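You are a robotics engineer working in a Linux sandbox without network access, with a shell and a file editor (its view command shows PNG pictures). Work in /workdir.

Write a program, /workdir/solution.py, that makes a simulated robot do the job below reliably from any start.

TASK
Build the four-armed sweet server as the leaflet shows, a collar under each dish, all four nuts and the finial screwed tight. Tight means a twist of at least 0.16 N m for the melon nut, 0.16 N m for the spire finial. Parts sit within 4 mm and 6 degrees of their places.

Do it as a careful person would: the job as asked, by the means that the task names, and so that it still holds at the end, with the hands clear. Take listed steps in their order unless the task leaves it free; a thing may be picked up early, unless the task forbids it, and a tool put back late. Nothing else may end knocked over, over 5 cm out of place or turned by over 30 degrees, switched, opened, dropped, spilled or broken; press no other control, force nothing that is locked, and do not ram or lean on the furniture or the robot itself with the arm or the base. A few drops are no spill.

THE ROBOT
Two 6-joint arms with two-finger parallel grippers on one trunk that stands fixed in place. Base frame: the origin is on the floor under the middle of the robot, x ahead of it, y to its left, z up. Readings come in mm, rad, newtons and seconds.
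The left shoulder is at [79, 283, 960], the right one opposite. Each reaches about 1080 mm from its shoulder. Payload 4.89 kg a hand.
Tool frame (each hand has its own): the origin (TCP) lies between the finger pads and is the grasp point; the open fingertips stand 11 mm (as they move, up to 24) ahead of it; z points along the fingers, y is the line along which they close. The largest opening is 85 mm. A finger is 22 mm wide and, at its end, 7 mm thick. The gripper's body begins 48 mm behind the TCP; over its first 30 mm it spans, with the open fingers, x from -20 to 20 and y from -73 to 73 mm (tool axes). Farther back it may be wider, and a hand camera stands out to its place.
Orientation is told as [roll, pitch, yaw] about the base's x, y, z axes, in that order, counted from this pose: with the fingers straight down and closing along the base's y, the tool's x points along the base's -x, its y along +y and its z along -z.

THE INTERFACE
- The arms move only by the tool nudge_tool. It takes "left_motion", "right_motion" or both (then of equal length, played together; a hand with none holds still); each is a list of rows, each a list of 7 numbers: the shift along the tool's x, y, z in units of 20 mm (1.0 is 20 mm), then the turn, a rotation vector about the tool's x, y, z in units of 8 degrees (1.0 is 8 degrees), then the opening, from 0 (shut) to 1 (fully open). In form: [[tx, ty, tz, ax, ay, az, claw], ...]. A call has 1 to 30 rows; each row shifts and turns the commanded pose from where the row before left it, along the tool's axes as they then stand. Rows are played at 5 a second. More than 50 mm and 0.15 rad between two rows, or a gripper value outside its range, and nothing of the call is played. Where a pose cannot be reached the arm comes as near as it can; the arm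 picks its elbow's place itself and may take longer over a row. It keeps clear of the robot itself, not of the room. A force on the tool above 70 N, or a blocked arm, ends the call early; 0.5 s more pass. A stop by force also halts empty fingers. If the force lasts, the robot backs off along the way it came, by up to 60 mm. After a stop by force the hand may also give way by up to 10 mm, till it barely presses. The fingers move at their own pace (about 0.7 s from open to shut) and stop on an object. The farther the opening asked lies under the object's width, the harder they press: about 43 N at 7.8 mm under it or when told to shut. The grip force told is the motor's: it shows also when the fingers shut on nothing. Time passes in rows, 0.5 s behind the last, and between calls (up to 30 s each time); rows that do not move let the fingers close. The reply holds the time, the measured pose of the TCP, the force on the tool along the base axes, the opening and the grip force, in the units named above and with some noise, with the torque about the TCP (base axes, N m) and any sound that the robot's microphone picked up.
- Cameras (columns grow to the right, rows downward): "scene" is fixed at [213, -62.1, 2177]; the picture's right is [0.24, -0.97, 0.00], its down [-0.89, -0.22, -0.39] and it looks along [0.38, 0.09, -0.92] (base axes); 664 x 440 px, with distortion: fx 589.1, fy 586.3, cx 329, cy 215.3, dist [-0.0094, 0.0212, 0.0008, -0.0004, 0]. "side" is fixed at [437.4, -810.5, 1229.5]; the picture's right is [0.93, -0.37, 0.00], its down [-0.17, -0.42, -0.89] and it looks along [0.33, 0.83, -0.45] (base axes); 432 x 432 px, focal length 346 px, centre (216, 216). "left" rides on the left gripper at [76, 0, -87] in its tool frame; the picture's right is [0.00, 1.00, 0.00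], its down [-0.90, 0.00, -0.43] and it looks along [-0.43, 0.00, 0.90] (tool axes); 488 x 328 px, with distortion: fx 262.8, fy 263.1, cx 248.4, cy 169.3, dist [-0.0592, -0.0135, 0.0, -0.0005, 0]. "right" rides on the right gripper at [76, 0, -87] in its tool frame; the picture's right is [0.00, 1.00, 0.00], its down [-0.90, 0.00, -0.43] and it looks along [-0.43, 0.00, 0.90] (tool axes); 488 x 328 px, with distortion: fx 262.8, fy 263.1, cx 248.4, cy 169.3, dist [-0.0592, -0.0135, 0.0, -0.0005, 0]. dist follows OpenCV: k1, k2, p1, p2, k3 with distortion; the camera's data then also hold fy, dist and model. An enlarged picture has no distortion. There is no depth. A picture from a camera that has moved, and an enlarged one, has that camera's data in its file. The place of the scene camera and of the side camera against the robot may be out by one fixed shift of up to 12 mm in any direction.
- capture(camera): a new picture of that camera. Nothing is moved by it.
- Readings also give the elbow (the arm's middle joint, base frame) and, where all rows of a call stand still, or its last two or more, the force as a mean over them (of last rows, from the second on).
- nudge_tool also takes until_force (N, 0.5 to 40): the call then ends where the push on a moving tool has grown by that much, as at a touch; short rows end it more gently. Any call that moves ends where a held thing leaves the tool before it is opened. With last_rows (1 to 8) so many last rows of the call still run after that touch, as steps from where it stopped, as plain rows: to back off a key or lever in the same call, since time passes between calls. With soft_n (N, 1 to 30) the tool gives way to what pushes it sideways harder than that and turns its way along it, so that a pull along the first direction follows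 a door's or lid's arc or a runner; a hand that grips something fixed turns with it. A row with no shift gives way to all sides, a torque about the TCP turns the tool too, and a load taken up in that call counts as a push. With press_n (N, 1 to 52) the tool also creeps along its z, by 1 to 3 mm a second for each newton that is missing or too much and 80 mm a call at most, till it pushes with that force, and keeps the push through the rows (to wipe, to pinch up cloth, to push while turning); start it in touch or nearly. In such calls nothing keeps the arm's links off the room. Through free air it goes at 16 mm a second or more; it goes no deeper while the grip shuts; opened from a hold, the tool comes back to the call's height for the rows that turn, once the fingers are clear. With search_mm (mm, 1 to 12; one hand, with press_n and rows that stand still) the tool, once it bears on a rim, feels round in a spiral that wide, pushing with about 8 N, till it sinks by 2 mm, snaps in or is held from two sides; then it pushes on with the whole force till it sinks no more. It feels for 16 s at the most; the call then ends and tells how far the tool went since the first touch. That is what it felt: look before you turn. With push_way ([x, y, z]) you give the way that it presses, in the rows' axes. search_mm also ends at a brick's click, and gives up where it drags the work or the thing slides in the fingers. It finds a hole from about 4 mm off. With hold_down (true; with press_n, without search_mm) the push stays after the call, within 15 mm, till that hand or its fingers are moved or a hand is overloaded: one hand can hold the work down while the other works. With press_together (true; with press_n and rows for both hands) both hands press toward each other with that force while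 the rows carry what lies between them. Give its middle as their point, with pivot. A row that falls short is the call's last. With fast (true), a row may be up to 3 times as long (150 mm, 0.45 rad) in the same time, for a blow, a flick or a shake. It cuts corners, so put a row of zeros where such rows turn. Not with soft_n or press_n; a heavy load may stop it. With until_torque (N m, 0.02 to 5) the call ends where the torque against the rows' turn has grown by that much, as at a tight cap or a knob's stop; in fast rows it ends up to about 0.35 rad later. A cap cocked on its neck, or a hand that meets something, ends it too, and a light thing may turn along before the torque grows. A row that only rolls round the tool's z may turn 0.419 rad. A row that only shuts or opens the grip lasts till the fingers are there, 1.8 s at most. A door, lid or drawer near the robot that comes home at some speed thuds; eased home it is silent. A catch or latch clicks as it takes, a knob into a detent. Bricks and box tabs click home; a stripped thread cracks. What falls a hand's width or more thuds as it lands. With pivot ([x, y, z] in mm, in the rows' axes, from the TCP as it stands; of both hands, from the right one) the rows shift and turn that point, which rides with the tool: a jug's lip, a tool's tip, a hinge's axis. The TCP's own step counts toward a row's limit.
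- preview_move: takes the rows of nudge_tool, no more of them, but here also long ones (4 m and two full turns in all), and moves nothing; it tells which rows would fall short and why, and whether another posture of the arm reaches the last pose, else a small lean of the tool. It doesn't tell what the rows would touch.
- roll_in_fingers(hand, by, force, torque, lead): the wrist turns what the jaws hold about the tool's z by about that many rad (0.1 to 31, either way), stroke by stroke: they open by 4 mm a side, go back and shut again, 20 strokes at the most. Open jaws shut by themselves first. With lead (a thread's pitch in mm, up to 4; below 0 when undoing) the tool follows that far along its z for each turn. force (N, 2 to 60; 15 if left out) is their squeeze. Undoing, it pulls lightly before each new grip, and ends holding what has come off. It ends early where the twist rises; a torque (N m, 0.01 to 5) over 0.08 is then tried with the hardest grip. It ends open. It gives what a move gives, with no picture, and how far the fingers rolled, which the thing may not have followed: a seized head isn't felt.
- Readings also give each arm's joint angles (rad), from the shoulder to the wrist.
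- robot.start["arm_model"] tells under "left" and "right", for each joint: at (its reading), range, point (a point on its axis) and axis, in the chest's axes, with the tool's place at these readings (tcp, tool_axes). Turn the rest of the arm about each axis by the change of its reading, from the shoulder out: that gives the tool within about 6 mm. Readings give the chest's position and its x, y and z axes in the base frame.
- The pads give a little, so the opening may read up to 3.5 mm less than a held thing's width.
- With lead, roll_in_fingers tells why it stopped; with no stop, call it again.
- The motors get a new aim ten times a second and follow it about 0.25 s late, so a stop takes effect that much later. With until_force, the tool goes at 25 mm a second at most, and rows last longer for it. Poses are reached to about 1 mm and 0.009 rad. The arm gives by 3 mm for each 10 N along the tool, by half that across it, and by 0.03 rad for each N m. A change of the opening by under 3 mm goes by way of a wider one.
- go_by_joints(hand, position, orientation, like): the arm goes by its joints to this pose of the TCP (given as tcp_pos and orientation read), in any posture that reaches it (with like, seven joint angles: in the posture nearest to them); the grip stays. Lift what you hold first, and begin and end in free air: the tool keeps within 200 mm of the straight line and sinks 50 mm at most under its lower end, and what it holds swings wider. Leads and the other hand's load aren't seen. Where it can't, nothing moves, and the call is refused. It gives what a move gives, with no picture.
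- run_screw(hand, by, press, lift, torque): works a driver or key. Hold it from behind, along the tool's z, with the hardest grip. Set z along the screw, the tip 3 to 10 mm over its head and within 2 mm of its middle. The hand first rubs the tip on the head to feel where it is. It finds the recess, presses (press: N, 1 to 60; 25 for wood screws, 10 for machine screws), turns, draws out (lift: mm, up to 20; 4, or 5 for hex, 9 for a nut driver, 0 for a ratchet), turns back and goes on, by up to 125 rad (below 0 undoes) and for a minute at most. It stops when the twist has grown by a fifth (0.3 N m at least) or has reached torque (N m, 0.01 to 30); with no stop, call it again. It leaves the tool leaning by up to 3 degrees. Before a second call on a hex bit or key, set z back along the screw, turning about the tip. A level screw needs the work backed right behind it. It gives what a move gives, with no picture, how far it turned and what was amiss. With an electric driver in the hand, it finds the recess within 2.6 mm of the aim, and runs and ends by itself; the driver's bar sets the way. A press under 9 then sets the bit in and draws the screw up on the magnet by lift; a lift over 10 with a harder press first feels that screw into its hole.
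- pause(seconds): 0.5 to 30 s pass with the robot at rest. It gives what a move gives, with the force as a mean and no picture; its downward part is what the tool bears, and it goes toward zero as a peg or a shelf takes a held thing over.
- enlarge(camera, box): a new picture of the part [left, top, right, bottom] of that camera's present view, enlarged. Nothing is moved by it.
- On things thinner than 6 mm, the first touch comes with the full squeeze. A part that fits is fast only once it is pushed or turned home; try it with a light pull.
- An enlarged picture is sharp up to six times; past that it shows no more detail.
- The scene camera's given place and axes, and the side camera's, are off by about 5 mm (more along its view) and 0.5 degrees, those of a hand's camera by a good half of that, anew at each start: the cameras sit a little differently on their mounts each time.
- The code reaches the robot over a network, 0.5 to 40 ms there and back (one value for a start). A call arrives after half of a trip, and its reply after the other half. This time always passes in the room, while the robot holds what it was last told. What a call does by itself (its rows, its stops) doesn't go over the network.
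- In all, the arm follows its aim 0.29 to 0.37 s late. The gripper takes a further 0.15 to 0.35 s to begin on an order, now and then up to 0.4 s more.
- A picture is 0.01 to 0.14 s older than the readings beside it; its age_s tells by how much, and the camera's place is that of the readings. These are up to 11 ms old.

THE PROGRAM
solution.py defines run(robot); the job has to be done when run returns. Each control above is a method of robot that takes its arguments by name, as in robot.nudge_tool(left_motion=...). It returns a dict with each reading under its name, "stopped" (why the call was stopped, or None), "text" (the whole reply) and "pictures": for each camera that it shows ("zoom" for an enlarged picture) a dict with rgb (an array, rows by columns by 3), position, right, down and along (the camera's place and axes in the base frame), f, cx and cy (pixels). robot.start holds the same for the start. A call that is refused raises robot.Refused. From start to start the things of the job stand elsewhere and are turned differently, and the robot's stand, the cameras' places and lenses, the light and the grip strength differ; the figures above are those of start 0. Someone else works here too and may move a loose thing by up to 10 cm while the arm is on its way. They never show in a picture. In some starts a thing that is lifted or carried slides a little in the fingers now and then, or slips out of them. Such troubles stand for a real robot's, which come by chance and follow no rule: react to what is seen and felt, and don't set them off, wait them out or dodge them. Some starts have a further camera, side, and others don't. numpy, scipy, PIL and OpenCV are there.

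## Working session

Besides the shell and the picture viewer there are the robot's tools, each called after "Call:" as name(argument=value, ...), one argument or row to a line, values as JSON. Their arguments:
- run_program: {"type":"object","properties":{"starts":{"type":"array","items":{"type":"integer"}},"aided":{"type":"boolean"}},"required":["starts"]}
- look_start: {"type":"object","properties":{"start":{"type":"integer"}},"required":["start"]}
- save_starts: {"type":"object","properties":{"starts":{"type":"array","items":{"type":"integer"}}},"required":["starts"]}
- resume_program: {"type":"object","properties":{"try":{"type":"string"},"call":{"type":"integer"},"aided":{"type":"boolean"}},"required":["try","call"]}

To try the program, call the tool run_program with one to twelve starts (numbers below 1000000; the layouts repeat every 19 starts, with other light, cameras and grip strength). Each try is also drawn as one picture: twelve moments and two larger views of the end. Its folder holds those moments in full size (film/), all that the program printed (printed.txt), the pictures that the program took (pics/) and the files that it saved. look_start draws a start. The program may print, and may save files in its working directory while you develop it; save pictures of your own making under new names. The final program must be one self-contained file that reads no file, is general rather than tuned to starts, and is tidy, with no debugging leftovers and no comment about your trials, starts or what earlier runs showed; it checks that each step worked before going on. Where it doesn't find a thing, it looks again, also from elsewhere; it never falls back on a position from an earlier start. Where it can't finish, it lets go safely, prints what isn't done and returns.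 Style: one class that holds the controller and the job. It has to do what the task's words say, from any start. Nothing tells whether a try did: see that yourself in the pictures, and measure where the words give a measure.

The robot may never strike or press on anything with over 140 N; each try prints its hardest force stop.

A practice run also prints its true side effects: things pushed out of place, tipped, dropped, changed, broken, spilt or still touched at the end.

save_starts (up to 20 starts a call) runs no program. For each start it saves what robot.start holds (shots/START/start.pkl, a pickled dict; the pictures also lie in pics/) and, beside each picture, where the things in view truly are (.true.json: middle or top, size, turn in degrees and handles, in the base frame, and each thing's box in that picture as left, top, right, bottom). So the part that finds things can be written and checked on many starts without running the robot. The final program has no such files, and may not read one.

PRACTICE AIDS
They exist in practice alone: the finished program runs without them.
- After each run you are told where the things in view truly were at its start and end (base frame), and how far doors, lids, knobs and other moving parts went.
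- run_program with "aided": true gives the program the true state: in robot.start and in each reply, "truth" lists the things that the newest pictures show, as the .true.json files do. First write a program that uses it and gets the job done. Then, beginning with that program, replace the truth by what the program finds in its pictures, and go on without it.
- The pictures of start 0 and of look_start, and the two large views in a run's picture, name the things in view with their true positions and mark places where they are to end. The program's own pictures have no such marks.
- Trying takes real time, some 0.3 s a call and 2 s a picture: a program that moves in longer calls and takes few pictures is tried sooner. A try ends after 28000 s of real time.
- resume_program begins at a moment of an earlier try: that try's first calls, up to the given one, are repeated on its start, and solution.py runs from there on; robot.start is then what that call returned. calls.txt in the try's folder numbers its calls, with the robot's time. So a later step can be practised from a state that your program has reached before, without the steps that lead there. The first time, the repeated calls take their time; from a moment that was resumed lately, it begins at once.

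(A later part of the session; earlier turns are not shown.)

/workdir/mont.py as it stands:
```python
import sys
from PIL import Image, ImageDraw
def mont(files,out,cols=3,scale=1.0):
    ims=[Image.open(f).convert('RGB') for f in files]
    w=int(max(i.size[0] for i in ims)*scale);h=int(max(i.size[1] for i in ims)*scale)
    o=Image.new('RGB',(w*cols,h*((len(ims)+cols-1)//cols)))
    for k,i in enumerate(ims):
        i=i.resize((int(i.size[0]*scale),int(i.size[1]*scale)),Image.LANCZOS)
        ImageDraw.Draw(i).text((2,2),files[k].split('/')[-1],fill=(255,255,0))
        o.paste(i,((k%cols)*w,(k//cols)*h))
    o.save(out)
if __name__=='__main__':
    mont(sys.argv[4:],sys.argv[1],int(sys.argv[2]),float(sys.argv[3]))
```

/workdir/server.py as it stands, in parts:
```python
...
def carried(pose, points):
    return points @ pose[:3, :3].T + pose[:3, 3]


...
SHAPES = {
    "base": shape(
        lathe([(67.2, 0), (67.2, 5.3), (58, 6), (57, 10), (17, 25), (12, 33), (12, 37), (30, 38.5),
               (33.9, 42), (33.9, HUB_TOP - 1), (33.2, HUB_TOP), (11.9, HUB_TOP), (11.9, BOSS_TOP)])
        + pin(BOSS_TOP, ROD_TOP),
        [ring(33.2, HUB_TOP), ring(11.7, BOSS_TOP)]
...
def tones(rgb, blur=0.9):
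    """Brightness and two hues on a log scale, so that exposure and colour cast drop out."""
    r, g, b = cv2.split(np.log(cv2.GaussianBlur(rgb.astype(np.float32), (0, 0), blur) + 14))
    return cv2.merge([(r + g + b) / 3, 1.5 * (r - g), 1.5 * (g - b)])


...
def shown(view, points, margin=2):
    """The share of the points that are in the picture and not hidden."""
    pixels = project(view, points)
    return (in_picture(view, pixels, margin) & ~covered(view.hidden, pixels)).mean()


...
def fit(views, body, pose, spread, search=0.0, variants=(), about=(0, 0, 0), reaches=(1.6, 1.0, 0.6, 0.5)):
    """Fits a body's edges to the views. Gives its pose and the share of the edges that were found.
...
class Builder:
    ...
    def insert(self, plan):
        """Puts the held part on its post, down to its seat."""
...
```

```bash
cd /workdir; cd runs/044_start213; ls pics/*.png | wc -l; ls pics/*.png | sed -n 60,125p | xargs -n1 basename | tr '\n' ' '; awk '{printf "%s:%s:%s ", $1,$2,substr($4,1,2)}' calls.txt | cut -c1-5200 | tail -c 2200
```

```text
384
217_zoom.png 239_zoom.png 242_zoom.png 250_zoom.png 253_zoom.png 259_zoom.png 263_zoom.png 268_zoom.png 271_zoom.png 275_zoom.png 276_zoom.png 317_zoom.png 320_zoom.png 321_zoom.png 346_zoom.png 349_zoom.png 352_zoom.png 356_zoom.png 357_zoom.png 358_zoom.png 359_zoom.png 360_zoom.png 361_zoom.png 362_zoom.png 363_zoom.png 364_zoom.png 365_zoom.png 366_zoom.png 367_zoom.png 368_zoom.png 369_zoom.png 372_zoom.png 376_zoom.png 379_zoom.png 382_zoom.png 388_zoom.png 391_zoom.png 394_zoom.png 398_zoom.png 401_zoom.png 402_zoom.png 403_zoom.png 404_zoom.png 405_zoom.png 406_zoom.png 407_zoom.png 408_zoom.png 409_zoom.png 410_zoom.png 411_zoom.png 412_zoom.png 413_zoom.png 414_zoom.png 418_zoom.png 421_zoom.png 424_zoom.png 427_zoom.png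 433_zoom.png 436_zoom.png 439_zoom.png 443_zoom.png 446_zoom.png 447_zoom.png 448_zoom.png 449_zoom.png 450_zoom.png o 247:354.4:go 248:355.3:go 249:356.3:go 250:357.2:go 251:358.0:go 252:358.9:go 253:359.8:go 254:360.6:go 255:361.5:go 256:362.4:go 257:363.2:go 258:364.1:go 259:365.0:go 260:365.9:go 261:366.7:go 262:367.6:go 263:368.5:go 264:369.3:go 265:370.2:go 266:371.1:go 267:371.9:go 268:372.8:go 269:373.7:go 270:374.6:go 271:375.4:go 272:376.3:go 273:377.1:go 274:378.0:go 275:378.9:go 276:380.0:nu 277:380.9:go 278:384.2:nu 279:385.0:go 280:387.1:nu 281:388.0:go 282:388.0:en 283:391.2:nu 284:392.1:go 285:392.1:en 286:392.3:en 287:393.7:nu 288:394.6:go 289:395.5:go 290:396.3:go 291:397.2:go 292:398.1:go 293:398.9:go 294:399.8:go 295:400.6:go 296:401.9:nu 297:403.4:nu 298:404.3:go 299:406.4:nu 300:407.2:go 301:411.3:nu 302:413.4:nu 303:414.5:nu 304:415.8:nu 305:417.7:nu 306:418.6:go 307:421.4:nu 308:422.4:nu 309:423.9:nu 310:423.9:en 311:425.0:nu 312:425.8:go 313:425.9:en 314:427.3:nu 315:428.2:go 316:428.2:en 317:432.6:nu 318:433.5:go 319:433.5:en 320:433.5:en 321:433.5:en 322:433.5:en 323:433.6:en 324:433.6:en 325:433.6:en 326:433.6:en 327:433.6:en 328:433.7:en 329:433.7:en 330:433.7:en 331:433.7:en 332:433.7:en 333:448.9:nu 334:449.8:go 335:449.8:en 336:458.8:nu 337:459.7:go 338:459.7:en 339:466.6:nu 340:467.5:go 341:467.5:en 342:473.3:nu 343:474.2:go 344:474.2:en 345:485.3:nu 346:486.2:go 347:488.1:nu 348:489.0:go 349:489.0:en 350:501.1:nu 351:501.9:go 352:501.9:en 353:508.3:nu 354:509.2:go 355:509.2:en 356:517.9:nu 357:518.8:go 358:518.8:en 359:531.7:nu 360:532.6:go 361:532.6:en 362:532.6:en 363:532.6:en 364:532.7:en 365:532.7:en 366:532.7:en 367:532.7:en 368:532.7:en 369:532.7:en 370:532.8:en 371:532.8:en 372:532.8:en 373:532.8:en 374:532.9:en 375:548.6:nu 376:549.5:go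 377:549.5:en 378:559.0:nu 379:559.9:go 380:559.9:en 381:565.3:nu 382:566.2:go 383:566.2:en 384:572.0:nu 385:572.9:go 386:572.9:en 387:583.9:nu 388:584.7:go 389:587.5:nu 390:589.3:go 391:589.3:en 392:600.3:nu 393:601.1:go 394:601.1:en 395:607.2:nu 396:608.1:go 397:608.1:en 398:615.7:nu 399:616.5:go 400:616.5:en 401:630.0:nu 402:630.8:go 403:630.9:en 404:630.9:en 405:630.9:en 406:630.9:en 407:630.9:en 408:630.9:en 409:631.0:en 410:631.0:en 411:631.0:en 412:631.0:en 413:631.0:en 414:631.1:en 415:631.1:en 
```

View /workdir/runs/044_start213/film.png

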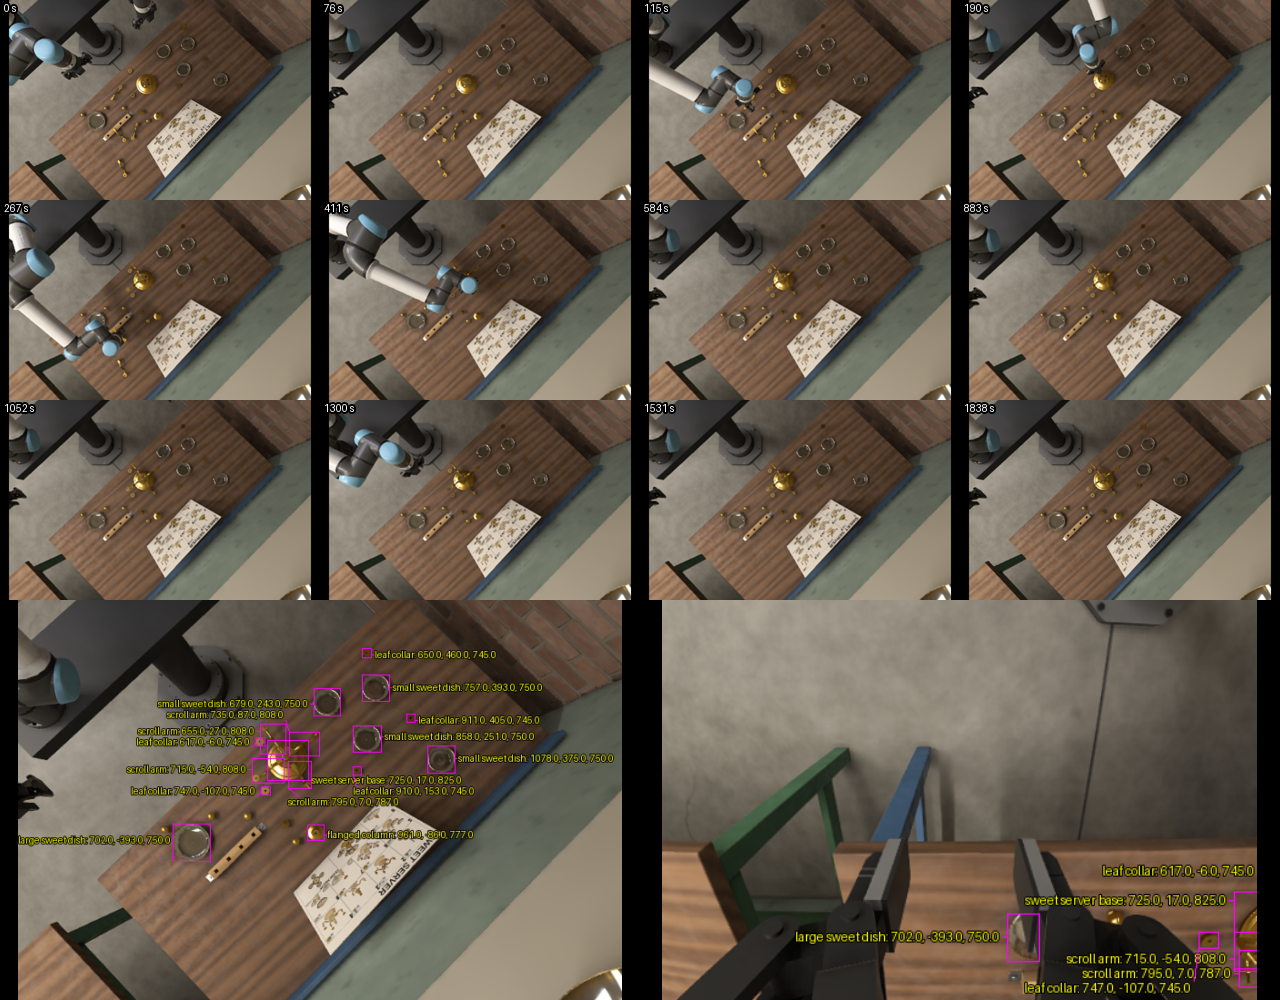

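```bash
cd /workdir/runs/044_start213; python ../../mont.py /tmp/m.png 4 0.75 pics/{263,268,271,275,276,317,320,321,346,349,352,356}_zoom.png; awk '$1>=222 && $1<=310 {printf "%s:%s:%s ", $1,$2,substr($4,1,2)}' calls.txt
```

```text
222:321.8:en 223:323.5:nu 224:324.4:go 225:326.3:nu 226:327.7:nu 227:328.9:nu 228:328.9:en 229:330.8:nu 230:331.7:go 231:331.7:en 232:334.6:nu 233:335.5:go 234:337.0:nu 235:338.8:nu 236:338.8:en 237:345.2:nu 238:346.1:go 239:346.1:en 240:349.4:nu 241:350.2:go 242:350.2:en 243:350.4:en 244:351.8:nu 245:352.6:go 246:353.5:go 247:354.4:go 248:355.3:go 249:356.3:go 250:357.2:go 251:358.0:go 252:358.9:go 253:359.8:go 254:360.6:go 255:361.5:go 256:362.4:go 257:363.2:go 258:364.1:go 259:365.0:go 260:365.9:go 261:366.7:go 262:367.6:go 263:368.5:go 264:369.3:go 265:370.2:go 266:371.1:go 267:371.9:go 268:372.8:go 269:373.7:go 270:374.6:go 271:375.4:go 272:376.3:go 273:377.1:go 274:378.0:go 275:378.9:go 276:380.0:nu 277:380.9:go 278:384.2:nu 279:385.0:go 280:387.1:nu 281:388.0:go 282:388.0:en 283:391.2:nu 284:392.1:go 285:392.1:en 286:392.3:en 287:393.7:nu 288:394.6:go 289:395.5:go 290:396.3:go 291:397.2:go 292:398.1:go 293:398.9:go 294:399.8:go 295:400.6:go 296:401.9:nu 297:403.4:nu 298:404.3:go 299:406.4:nu 300:407.2:go 301:411.3:nu 302:413.4:nu 303:414.5:nu 304:415.8:nu 305:417.7:nu 306:418.6:go 307:421.4:nu 308:422.4:nu 309:423.9:nu 310:423.9:en 
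```

View /tmp/m.png

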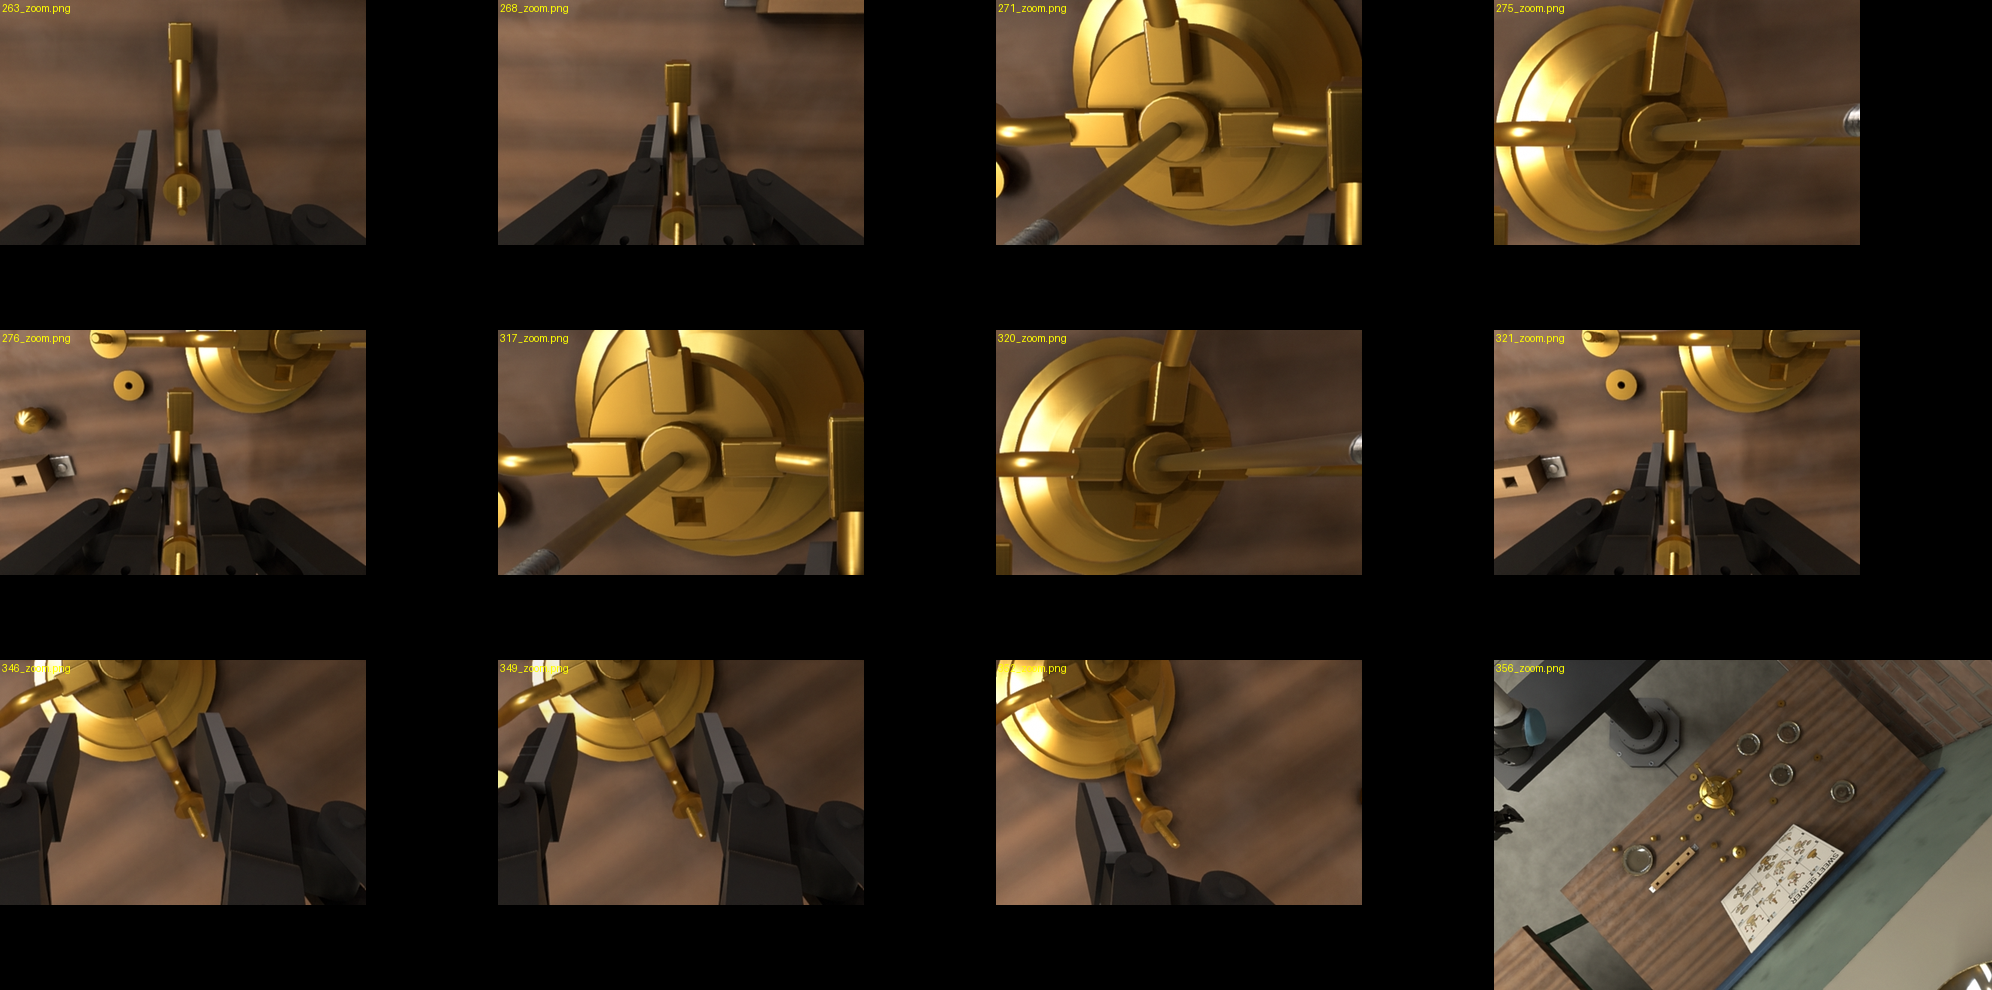

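```bash
cd /workdir; python - <<'EOF'
import glob,re
for d in sorted(glob.glob('runs/039_*')+glob.glob('runs/04[12]_*')):
    out=[];cur=[];n=0
    for l in open(d+'/log.txt'):
        if l.startswith('== act'): cur=[];n=0
        if 'settle<thread_on' in l and not prev_settle: n+=1
        prev_settle='settle<thread_on' in l
        m=re.match(r'  fit\d+ #\d+ measure_grip arm (\S+) d \[(.*)\] w \[(.*)\]',l)
        if m: last=f'{m[1][1:]}w{float(m[3].split()[1]):.0f}'
        if 'touch_down<push_home' in l: last='SKIP'
        if l.startswith('!! home'): cur.append(f'{l.split()[2]}N:{l.split()[3]}({last})')
        if l.startswith('!! pressed'): cur.append('P'+l.split()[2])
        if l.startswith('** arm') or (l.startswith('!! Setback') and 'arm' in l and cur): out.append(f'n{n} '+' '.join(cur)+('' if l[0]=='*' else ' !!'))
    print(d[5:],' | '.join(out))
EOF
```

```text
039_start39 n1 4N:12.2(.89w-0) 7N:0.1(.95w-1) | n1 4N:-1.7(.89w0) | n1 4N:-0.1(.95w-1) | n1 4N:0.0(.94w-0)
039_start40 n1 4N:0.4(.91w-1) | n1 4N:-0.0(.90w-0) | n1 4N:3.4(.92w1) 7N:2.3(.95w-1) 10N:1.9(.91w1) !!
039_start41 n1 4N:2.2(.90w2) 7N:2.7(.86w3) 10N:2.5(.88w1) 12N:2.1(.86w-0) 12N:1.8(.84w1) | n1 4N:-0.0(.85w-0) | n1 4N:-0.1(.87w0) | n1 4N:-0.4(.90w-1)
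039_start43 n1 4N:-0.2(.86w-0) | n1 4N:-0.8(.91w-1) | n1 4N:-0.3(.81w0) | n1 4N:0.7(.87w-1)
041_start45 n1 4N:2.4(.89w-1) P0.2 | n1 4N:-0.8(.89w-1) P-0.0 | n1 4N:1.3(.82w-0) P0.1 | n1 4N:-0.1(.87w-0) P0.2
041_start46 n1 4N:9.8(.97w-4) P-0.0 | n1 4N:2.5(.80w2) P-0.2 | n1 4N:-0.6(.74w1) P-0.3 | n1 4N:-0.2(.77w-1) P-0.1
041_start48 n1 4N:0.2(.93w-0) P-0.2 | n4 4N:17.0(.96w-2) !! | n1 4N:0.1(.83w-1) P0.2 | n1 4N:-0.6(.93w-1) P-0.8 | n1 4N:0.9(.90w2) P-0.0
041_start49 
042_start50 n1 4N:0.1(SKIP) P0.2 | n2 4N:-1.6(SKIP) P0.5 | n4 4N:-0.4(SKIP) P0.5 | n1 4N:0.4(SKIP) P0.1
042_start51 n1 4N:0.2(.86w-1) P0.7 | n1 4N:-0.0(.91w-1) P0.5 | n3 4N:0.5(.93w-0) P0.5 | n1 4N:0.2(.91w-1) P0.5
042_start59 n1 4N:-0.4(.86w-1) P0.2 | n1 4N:-0.1(.92w-1) P0.6 | n1 4N:1.3(SKIP) P0.3 | n3 4N:0.3(.87w-0) P0.4
042_start68 n1 4N:1.6(SKIP) P0.8 | n1 4N:0.2(SKIP) P0.7 | n1 4N:-0.3(.93w-1) P0.4 | n1 4N:-0.3(.89w-1) P0.7
```

```bash
cd /workdir; cat dbg.py | head -30; cat runs/044_start213/pics/346_zoom.json | tr -d ' \n' | cut -c1-500; echo; cat /tmp/h.py
```

```text
import pickle,json,glob
from server import *
from PIL import Image
np.set_printoptions(precision=2,suppress=True,linewidth=200)
def mkview(z,d=np.zeros(6)):
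    R=Rotation.from_matrix(np.array([z['right'],z['down'],z['along']]).T).as_matrix()
    return Record(pose=frame(z['position'],R)@frame(d[:3],d[3:]),f=z['f'],centre=np.array([z['cx'],z['cy']]),rgb=z['rgb'],tones=tones(z['rgb']),hidden=np.zeros(z['rgb'].shape[:2],np.uint8))
def overlay(v,items,text='',sc=1):
    im=cv2.resize(np.ascontiguousarray(v.rgb),None,fx=sc,fy=sc,interpolation=cv2.INTER_CUBIC)
    for k,(body,pose) in enumerate(items):
        for u in project(v,carried(pose,outline(v,body,pose)[0])):
            cv2.circle(im,tuple(int(round(c*16)) for c in (u+.5)*sc-.5),12,[(255,0,255),(0,255,255),(0,0,255)][k%3],-1,cv2.LINE_AA,4)
    cv2.putText(im,text,(3,14),0,.45,(0,255,0))
    return im
def sheet(ims,out,cols=4,sc=1):
    h=max(i.shape[0] for i in ims);w=max(i.shape[1] for i in ims)
    o=np.zeros((h*((len(ims)+cols-1)//cols),w*cols,3),np.uint8)
    for k,i in enumerate(ims): o[k//cols*h:k//cols*h+i.shape[0],k%cols*w:k%cols*w+i.shape[1]]=i
    if sc!=1: o=cv2.resize(o,None,fx=sc,fy=sc,interpolation=cv2.INTER_AREA)
    Image.fromarray(o).save(out)
{"position":[750.0,12.3,1009.4],"right":[0.5441,0.839,0.0006],"down":[0.8368,-0.5427,-0.0725],"along":[-0.0605,0.0399,-0.9973],"f":476.4,"cx":187.6,"cy":22.7,"age_s":0.089}

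import sys;sys.path.insert(0,'/workdir');sys.path.insert(0,'/tmp')
from dbg import *
import re,glob
def load(f):
    V,name,body,pose,spread,a,k,out=pickle.load(open(f,'rb'))
    for v in V: v.rgb=cv2.imdecode(v.rgb,1);v.hidden=cv2.imdecode(v.hidden,0);v.tones=tones(v.rgb)
    return V,name,pose,spread,a,k,out
for run in sys.argv[1:]:
  L=open(run+'/log.txt').read().split('\n')
  for i,l in enumerate(L):
    m=re.match(r'  fit(\d+) #(\d+) measure_grip (.*) (\d\.\d\d) d',l)
    if not m: continue
    kind,share=m[3],float(m[4]);body=SHAPES[kind]
    if share>=(0.55 if body.hollow else 0.78): continue
    V,name,pose,spread,a,k,out=load(f'{run}/fit{int(m[1]):03d}.pkl');v=V[0];about=k['about'];pp=carried(pose,about)
    n=lambda g:len(outline(v,body,g)[0])
    R=[]
    for ang,sl in product(range(-40,41,8),(0,5,10)):
        g=frame(pp-Z*sl,Y*ang*DEG)@frame(-pp)@pose
        g,s=fit([v],body,g,(3,1.5,1.5,.05,.1,.05),5+sl/2,about=about,reaches=(2.5,1.6,1,.6,.5));c=g@inv(pose)
        R.append((s,n(g),norm(turn_of(c))/DEG,norm(carried(c,pp)-pp)))
    f=lambda r:'%.2f n%d %.0fdeg %.1fmm'%r
    print(run[5:],m[1],kind,'%.2f n%d'%(out[1],n(out[0])),'| share:',f(max(R)),'| net:',f(max(R,key=lambda r:(r[0]-.4)*r[1])),'|',' '.join(x[12:45] for x in L[i+1:i+4] if 'Setback' in x),flush=True)
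```

```bash
cd /workdir; cat > /tmp/k.py <<'EOF'
import sys;sys.path.insert(0,'/workdir')
from dbg import *
import re
def load(f):
    V,name,body,pose,spread,a,k,out=pickle.load(open(f,'rb'))
    for v in V: v.rgb=cv2.imdecode(v.rgb,1);v.hidden=cv2.imdecode(v.hidden,0);v.tones=tones(v.rgb)
    return V,name,pose,spread,a,k,out
B=SHAPES['arm'];bad=[]
for run in sorted(glob.glob('runs/039_*')+glob.glob('runs/041_*')):
  o=[];ctx='';
  for l in open(run+'/log.txt'):
    if l.startswith('  #'): ctx='H' if 'push_home' in l else 'L' if 'measure_post' in l else 'T' if '<take' in l else 'S'
    m=re.match(r'  fit(\d+) #(\d+) measure_grip arm (\d\.\d\d) d',l)
    if not m: continue
    V,name,pose,spread,a,k,out=load(f'{run}/fit{int(m[1]):03d}.pkl');s=shown(V[0],carried(pose,B.skin))
    if ctx=='T': free=s
    elif ctx=='H' or s<.85*free: o.append(f'{ctx}{s/free:.2f}/{m[3][1:]}')
    if ctx!='T' and s<.8*free: bad.append(f'{run}/fit{int(m[1]):03d}a.jpg')
  print(run[5:],' '.join(o[:14]))
print(len(bad));open('/tmp/bad.txt','w').write(' '.join(bad))
EOF
python /tmp/k.py; python mont.py /tmp/m.png 4 0.7 $(tr ' ' '\n' < /tmp/bad.txt | awk 'NR%2==1' | head -12)
```

```text
039_start39 H1.02/.89 H1.01/.95 H0.74/.89 H0.99/.95 H1.01/.94
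039_start40 H1.02/.91 H1.01/.90 H1.00/.92 H1.01/.95 H0.73/.91
039_start41 H0.68/.90 H0.72/.86 H0.74/.88 H0.75/.86 H0.76/.84 H1.00/.85 H1.00/.87 H1.01/.90
039_start43 H1.00/.86 H1.00/.91 H1.04/.81 H0.69/.87
041_start45 H1.01/.89 H1.00/.89 H0.98/.82 H1.02/.87
041_start46 H0.98/.97 H0.70/.80 H0.95/.74 H0.61/.65 H0.62/.68 H0.35/.69 H0.55/.77
041_start48 H0.97/.93 H0.99/.96 H0.99/.95 H0.99/.83 H1.00/.93 H0.64/.90
041_start49 H0.00/.00 H0.00/.00 H0.00/.00 H0.00/.00 H0.00/.00 H0.00/.00 H0.00/.00 H0.03/.00
22
```

View /tmp/m.png

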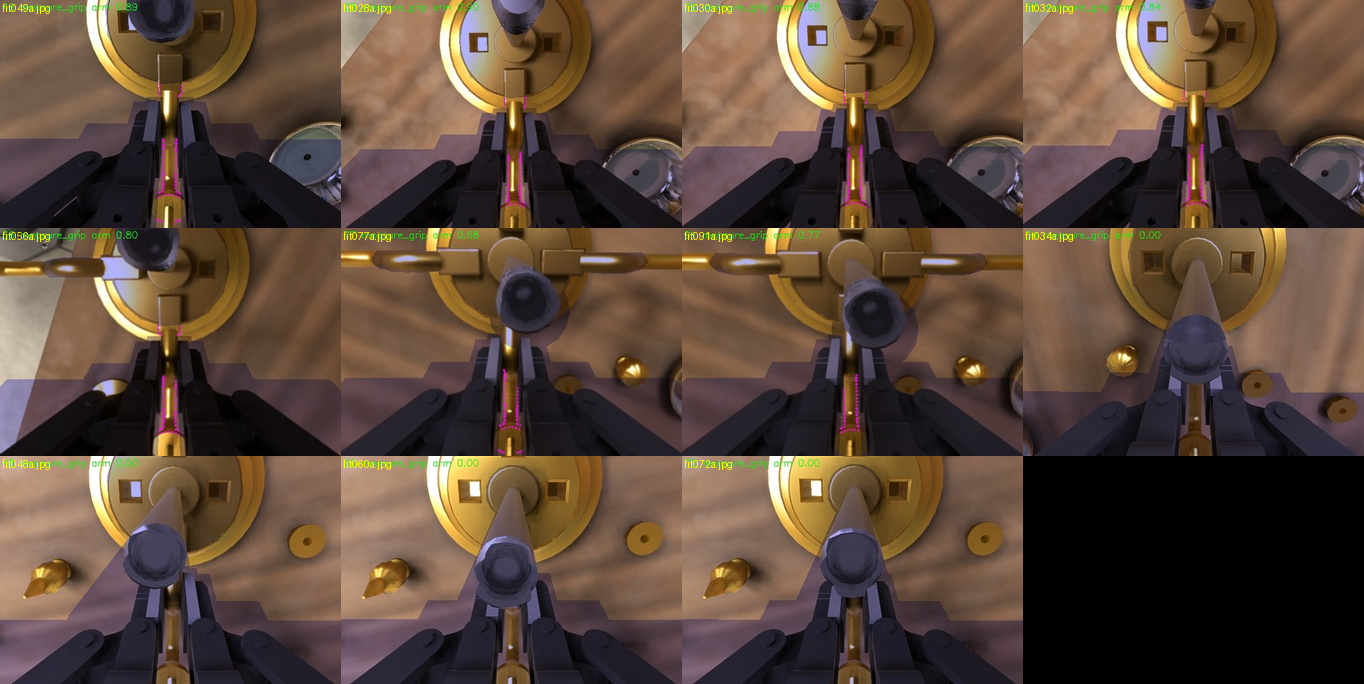

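```bash
cd /workdir; python - <<'EOF'
import glob,re
import numpy as np
for d in sorted(glob.glob('runs/042_*')):
    cur=[];
    for l in open(d+'/log.txt'):
        if l.startswith('== act'): cur=[]
        cur.append(l)
        if l.startswith('** arm'):
            n=sum('settle<thread_on' in a and 'settle<thread_on' not in b for a,b in zip(cur[1:],cur))
            if n>2:
                print(d,l.strip());p0=None
                for c in cur:
                    if c.startswith('  fit') and 'locate' not in c: print(c.rstrip()[:110])
                    m=re.match(r'  #(\d+) \S+ \S t\d+ w\d+ \[(.*?)\] F\[(.*?)\] g\S+ (\S+)',c)
                    if m and ('thread_on' in c or 'push_home' in c):
                        p=np.array(m[2].split(),float);p0=p if p0 is None else p0
                        print('   ',m[4][:6],(p-p0).round(1),'F',m[3],end=';' if m[4][:6]!='push_h' else '\n')
                print()
EOF
```

```text
runs/042_start50 ** arm on 3 right #302 wall 602
  fit54 #254 measure_grip arm 0.92 d [-0.05  0.52  0.56] w [-0.1  1.2  0.1]
  fit55 #260 measure_post base 0.87 d [0.23 0.03 0.07] w [ 0.  -0.1  0. ]
  fit56 #261 measure_grip arm 0.90 d [ 0.47 -0.05 -0.58] w [ 0.3 -0.5 -0.1]
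    settle [0. 0. 0.] F  0.2  0.4 -1.3;    settle [-1.3  0.5 -0.4] F -0.5 -0.3 -0.9;    settle [0.  0.3 0.1] F -0.6 -0.2 -1.1;    settle [-0.1  0.4 -0.2] F -0.1 -0.6 -1.8;    thread [-0.3  0.1 -3.5] F  0.6  1.2 -2.5;    thread [-0.1  0.  -4.5] F -0.2 -1.4  2.4;    settle [0.5 0.2 0. ] F  0.2 -0.4 -0.9;    settle [ 0.5  0.2 -0.3] F  0.3  0.5 -2.6;    settle [ 0.5  0.2 -0.3] F -0.4  0.8 -1.6;    settle [ 1.6  0.8 -0.4] F -0.4 -0.1 -1.2;    thread [ 1.  -0.8 -2.9] F -1.2 -0.1 -0.3;    thread [ 0.4 -0.7 -4.1] F -2.2 -0.4  2. ;    thread [ 0.4 -0.8 -4.3] F -1.  -0.3  2.3;    settle [-0.6  1.3 -0.3] F -1.   0.5 -0.8;    settle [0.7 1.8 0.3] F  0.6 -0.7 -2. ;    settle [-0.2  0.3 -0.6] F -1.  -0.2 -0.9;    settle [ 0.4  1.8 -0.8] F -0.7 -0.5 -1.3;    thread [ 0.8  0.7 -2.4] F -0.9 -0.1 -1.4;    thread [ 1.   0.6 -3.5] F  0.3 -1.   3.2;    settle [-1.8  1.2 -0.9] F -0.4 -0.6 -1.4;    settle [-0.7  1.6 -0.1] F  0.7  0.3 -0.8;    settle [-0.7  1.6 -0.1] F -0.2 -0.6 -2.2;    settle [-1.1  0.2  0.7] F -0.2  0.7 -1. ;    thread [-0.6  1.3 -2.7] F -0.8 -1.5  0.9;    thread [-0.7  0.8 -3.4] F -0.6 -3.5  4.5;    thread [-0.3  0.1 -4.3] F -0.2 -2.6  2.7;    thread [-0.8 -0.5 -4.8] F 1.8 0.3 1.7;    thread [-0.9 -0.5 -7.7] F  1.  -0.7 -1.6;    push_h [ -0.9  -0.5 -17.2] F  0.  -0.8 -1.4
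    touch_ [ -0.8  -0.7 -23.2] F  1.   0.5 -0.3;  fit57 #302 check_seat arm 0.97 d [-0.22  0.26  0.66] w [ 0.8  0.1 -0. ]

runs/042_start51 ** arm on 1 right #250 wall 548
  fit48 #211 measure_grip arm 0.92 d [ 0.31 -0.19 -0.99] w [ 1.4 -0.5 -0.1]
  fit49 #218 measure_post base 0.79 d [ 0.11 -0.39  0.11] w [ 0.1  0.  -0.4]
  fit50 #219 measure_grip arm 0.92 d [-0.14  0.21  0.53] w [-0.2  0.3  0.6]
    settle [0. 0. 0.] F  0.2 -0.2 -0.9;    settle [ 0.8 -0.9 -0.2] F -0.5  0.2 -0.5;    settle [-0.1  0.2 -0.8] F -0.2 -0.1 -1.6;    settle [ 0.1  0.  -0.1] F  0.   0.3 -1. ;    thread [ 0.7 -1.1 -2.8] F  0.6  0.6 -1.8;    thread [ 0.7 -0.8 -4. ] F -0.5  0.6 -0.1;    thread [ 0.4 -0.2 -4.9] F -1.2  0.6  3. ;    settle [ 1.8 -0.5 -0.6] F -0.4  0.2 -1.2;    thread [ 1.8 -0.4 -2.8] F -0.1 -0.7 -1.7;    thread [ 1.3 -0.5 -4.2] F -1.9 -0.4  1.8;    settle [ 1.1  0.8 -0.7] F  0.6  0.5 -0.6;    settle [0.6 0.1 0.2] F  0.   0.3 -1.7;    settle [ 0.5  1.6 -0.4] F -0.6  0.8 -0.5;    settle [1.3 0.9 0.2] F -0.6  0.7 -1. ;    thread [ 0.8  0.2 -2.9] F -0.3 -0.5 -1.2;    thread [ 0.4  0.2 -5.3] F -1.1 -0.4 -1.1;    thread [ 0.4  0.  -7. ] F -0.8  0.5 -1.2;    push_h [  0.6  -0.1 -16. ] F -2.3  3.   0.7
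    touch_ [  0.4  -0.1 -22.7] F -1.2  0.9 -2.1;  fit51 #241 measure_grip arm 0.93 d [ 0.09 -0.07  0.31] w [-0.3 -0.3 -0.1]
  fit52 #250 check_seat arm 0.90 d [-0.64  0.83  0.36] w [-0.4  1.2  0.7]

runs/042_start59 ** arm on 0 right #329 wall 716
  fit64 #288 measure_grip arm 0.88 d [ 0.01 -0.51 -0.72] w [ 1.2 -0.5  0.3]
  fit65 #294 measure_post base 0.73 d [-0.07 -0.11 -0.08] w [ 0.2 -0.2  0.3]
  fit66 #295 measure_grip arm 0.86 d [ 0.04  0.1  -0.1 ] w [ 0.  -0.5  0.5]
    settle [0. 0. 0.] F  0.5  0.3 -0.7;    settle [0.1 0.  0.3] F 0. 0. 0.;    settle [0.1 0.  0.3] F  0.  -0.2 -1.2;    settle [-0.6  0.8  0.6] F  0.  -0.4 -1.6;    thread [-0.6  0.4 -2.5] F -0.6  0.4 -1.6;    thread [-0.2  0.7 -3.7] F 0.5 0.5 1.4;    settle [1.  0.5 0. ] F -0.1 -0.1 -1.7;    thread [ 0.7  0.5 -2.5] F -0.2 -0.4 -0.8;    thread [ 0.8  0.7 -4. ] F -0.4  1.   1.3;    settle [ 0.8  1.3 -0.1] F  0.3  0.2 -1.1;    settle [-0.1  1.6  0.7] F -0.1  0.1 -0.5;    settle [0.8 1.1 0.2] F  0.6 -0.4 -0.7;    settle [0.8 1.2 0.2] F  0.1  0.5 -1.7;    thread [ 0.   1.7 -2.3] F -0.3  0.1 -1.1;    thread [ 0.2  1.4 -3.8] F 0.  0.3 1. ;    thread [ 0.2  1.2 -6.6] F  0.8  0.4 -2.2;    push_h [  0.3   1.1 -16.7] F -1.  -0.2 -0.8
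    touch_ [  0.4   1.  -22.1] F 0.7 0.1 0. ;  fit67 #320 measure_grip arm 0.87 d [ 0.13 -0.19 -0.01] w [ 0.  -0.2 -0.3]
  fit68 #329 check_seat arm 0.76 d [-0.02  0.26 -0.43] w [-1.4  0.1 -1.1]
```

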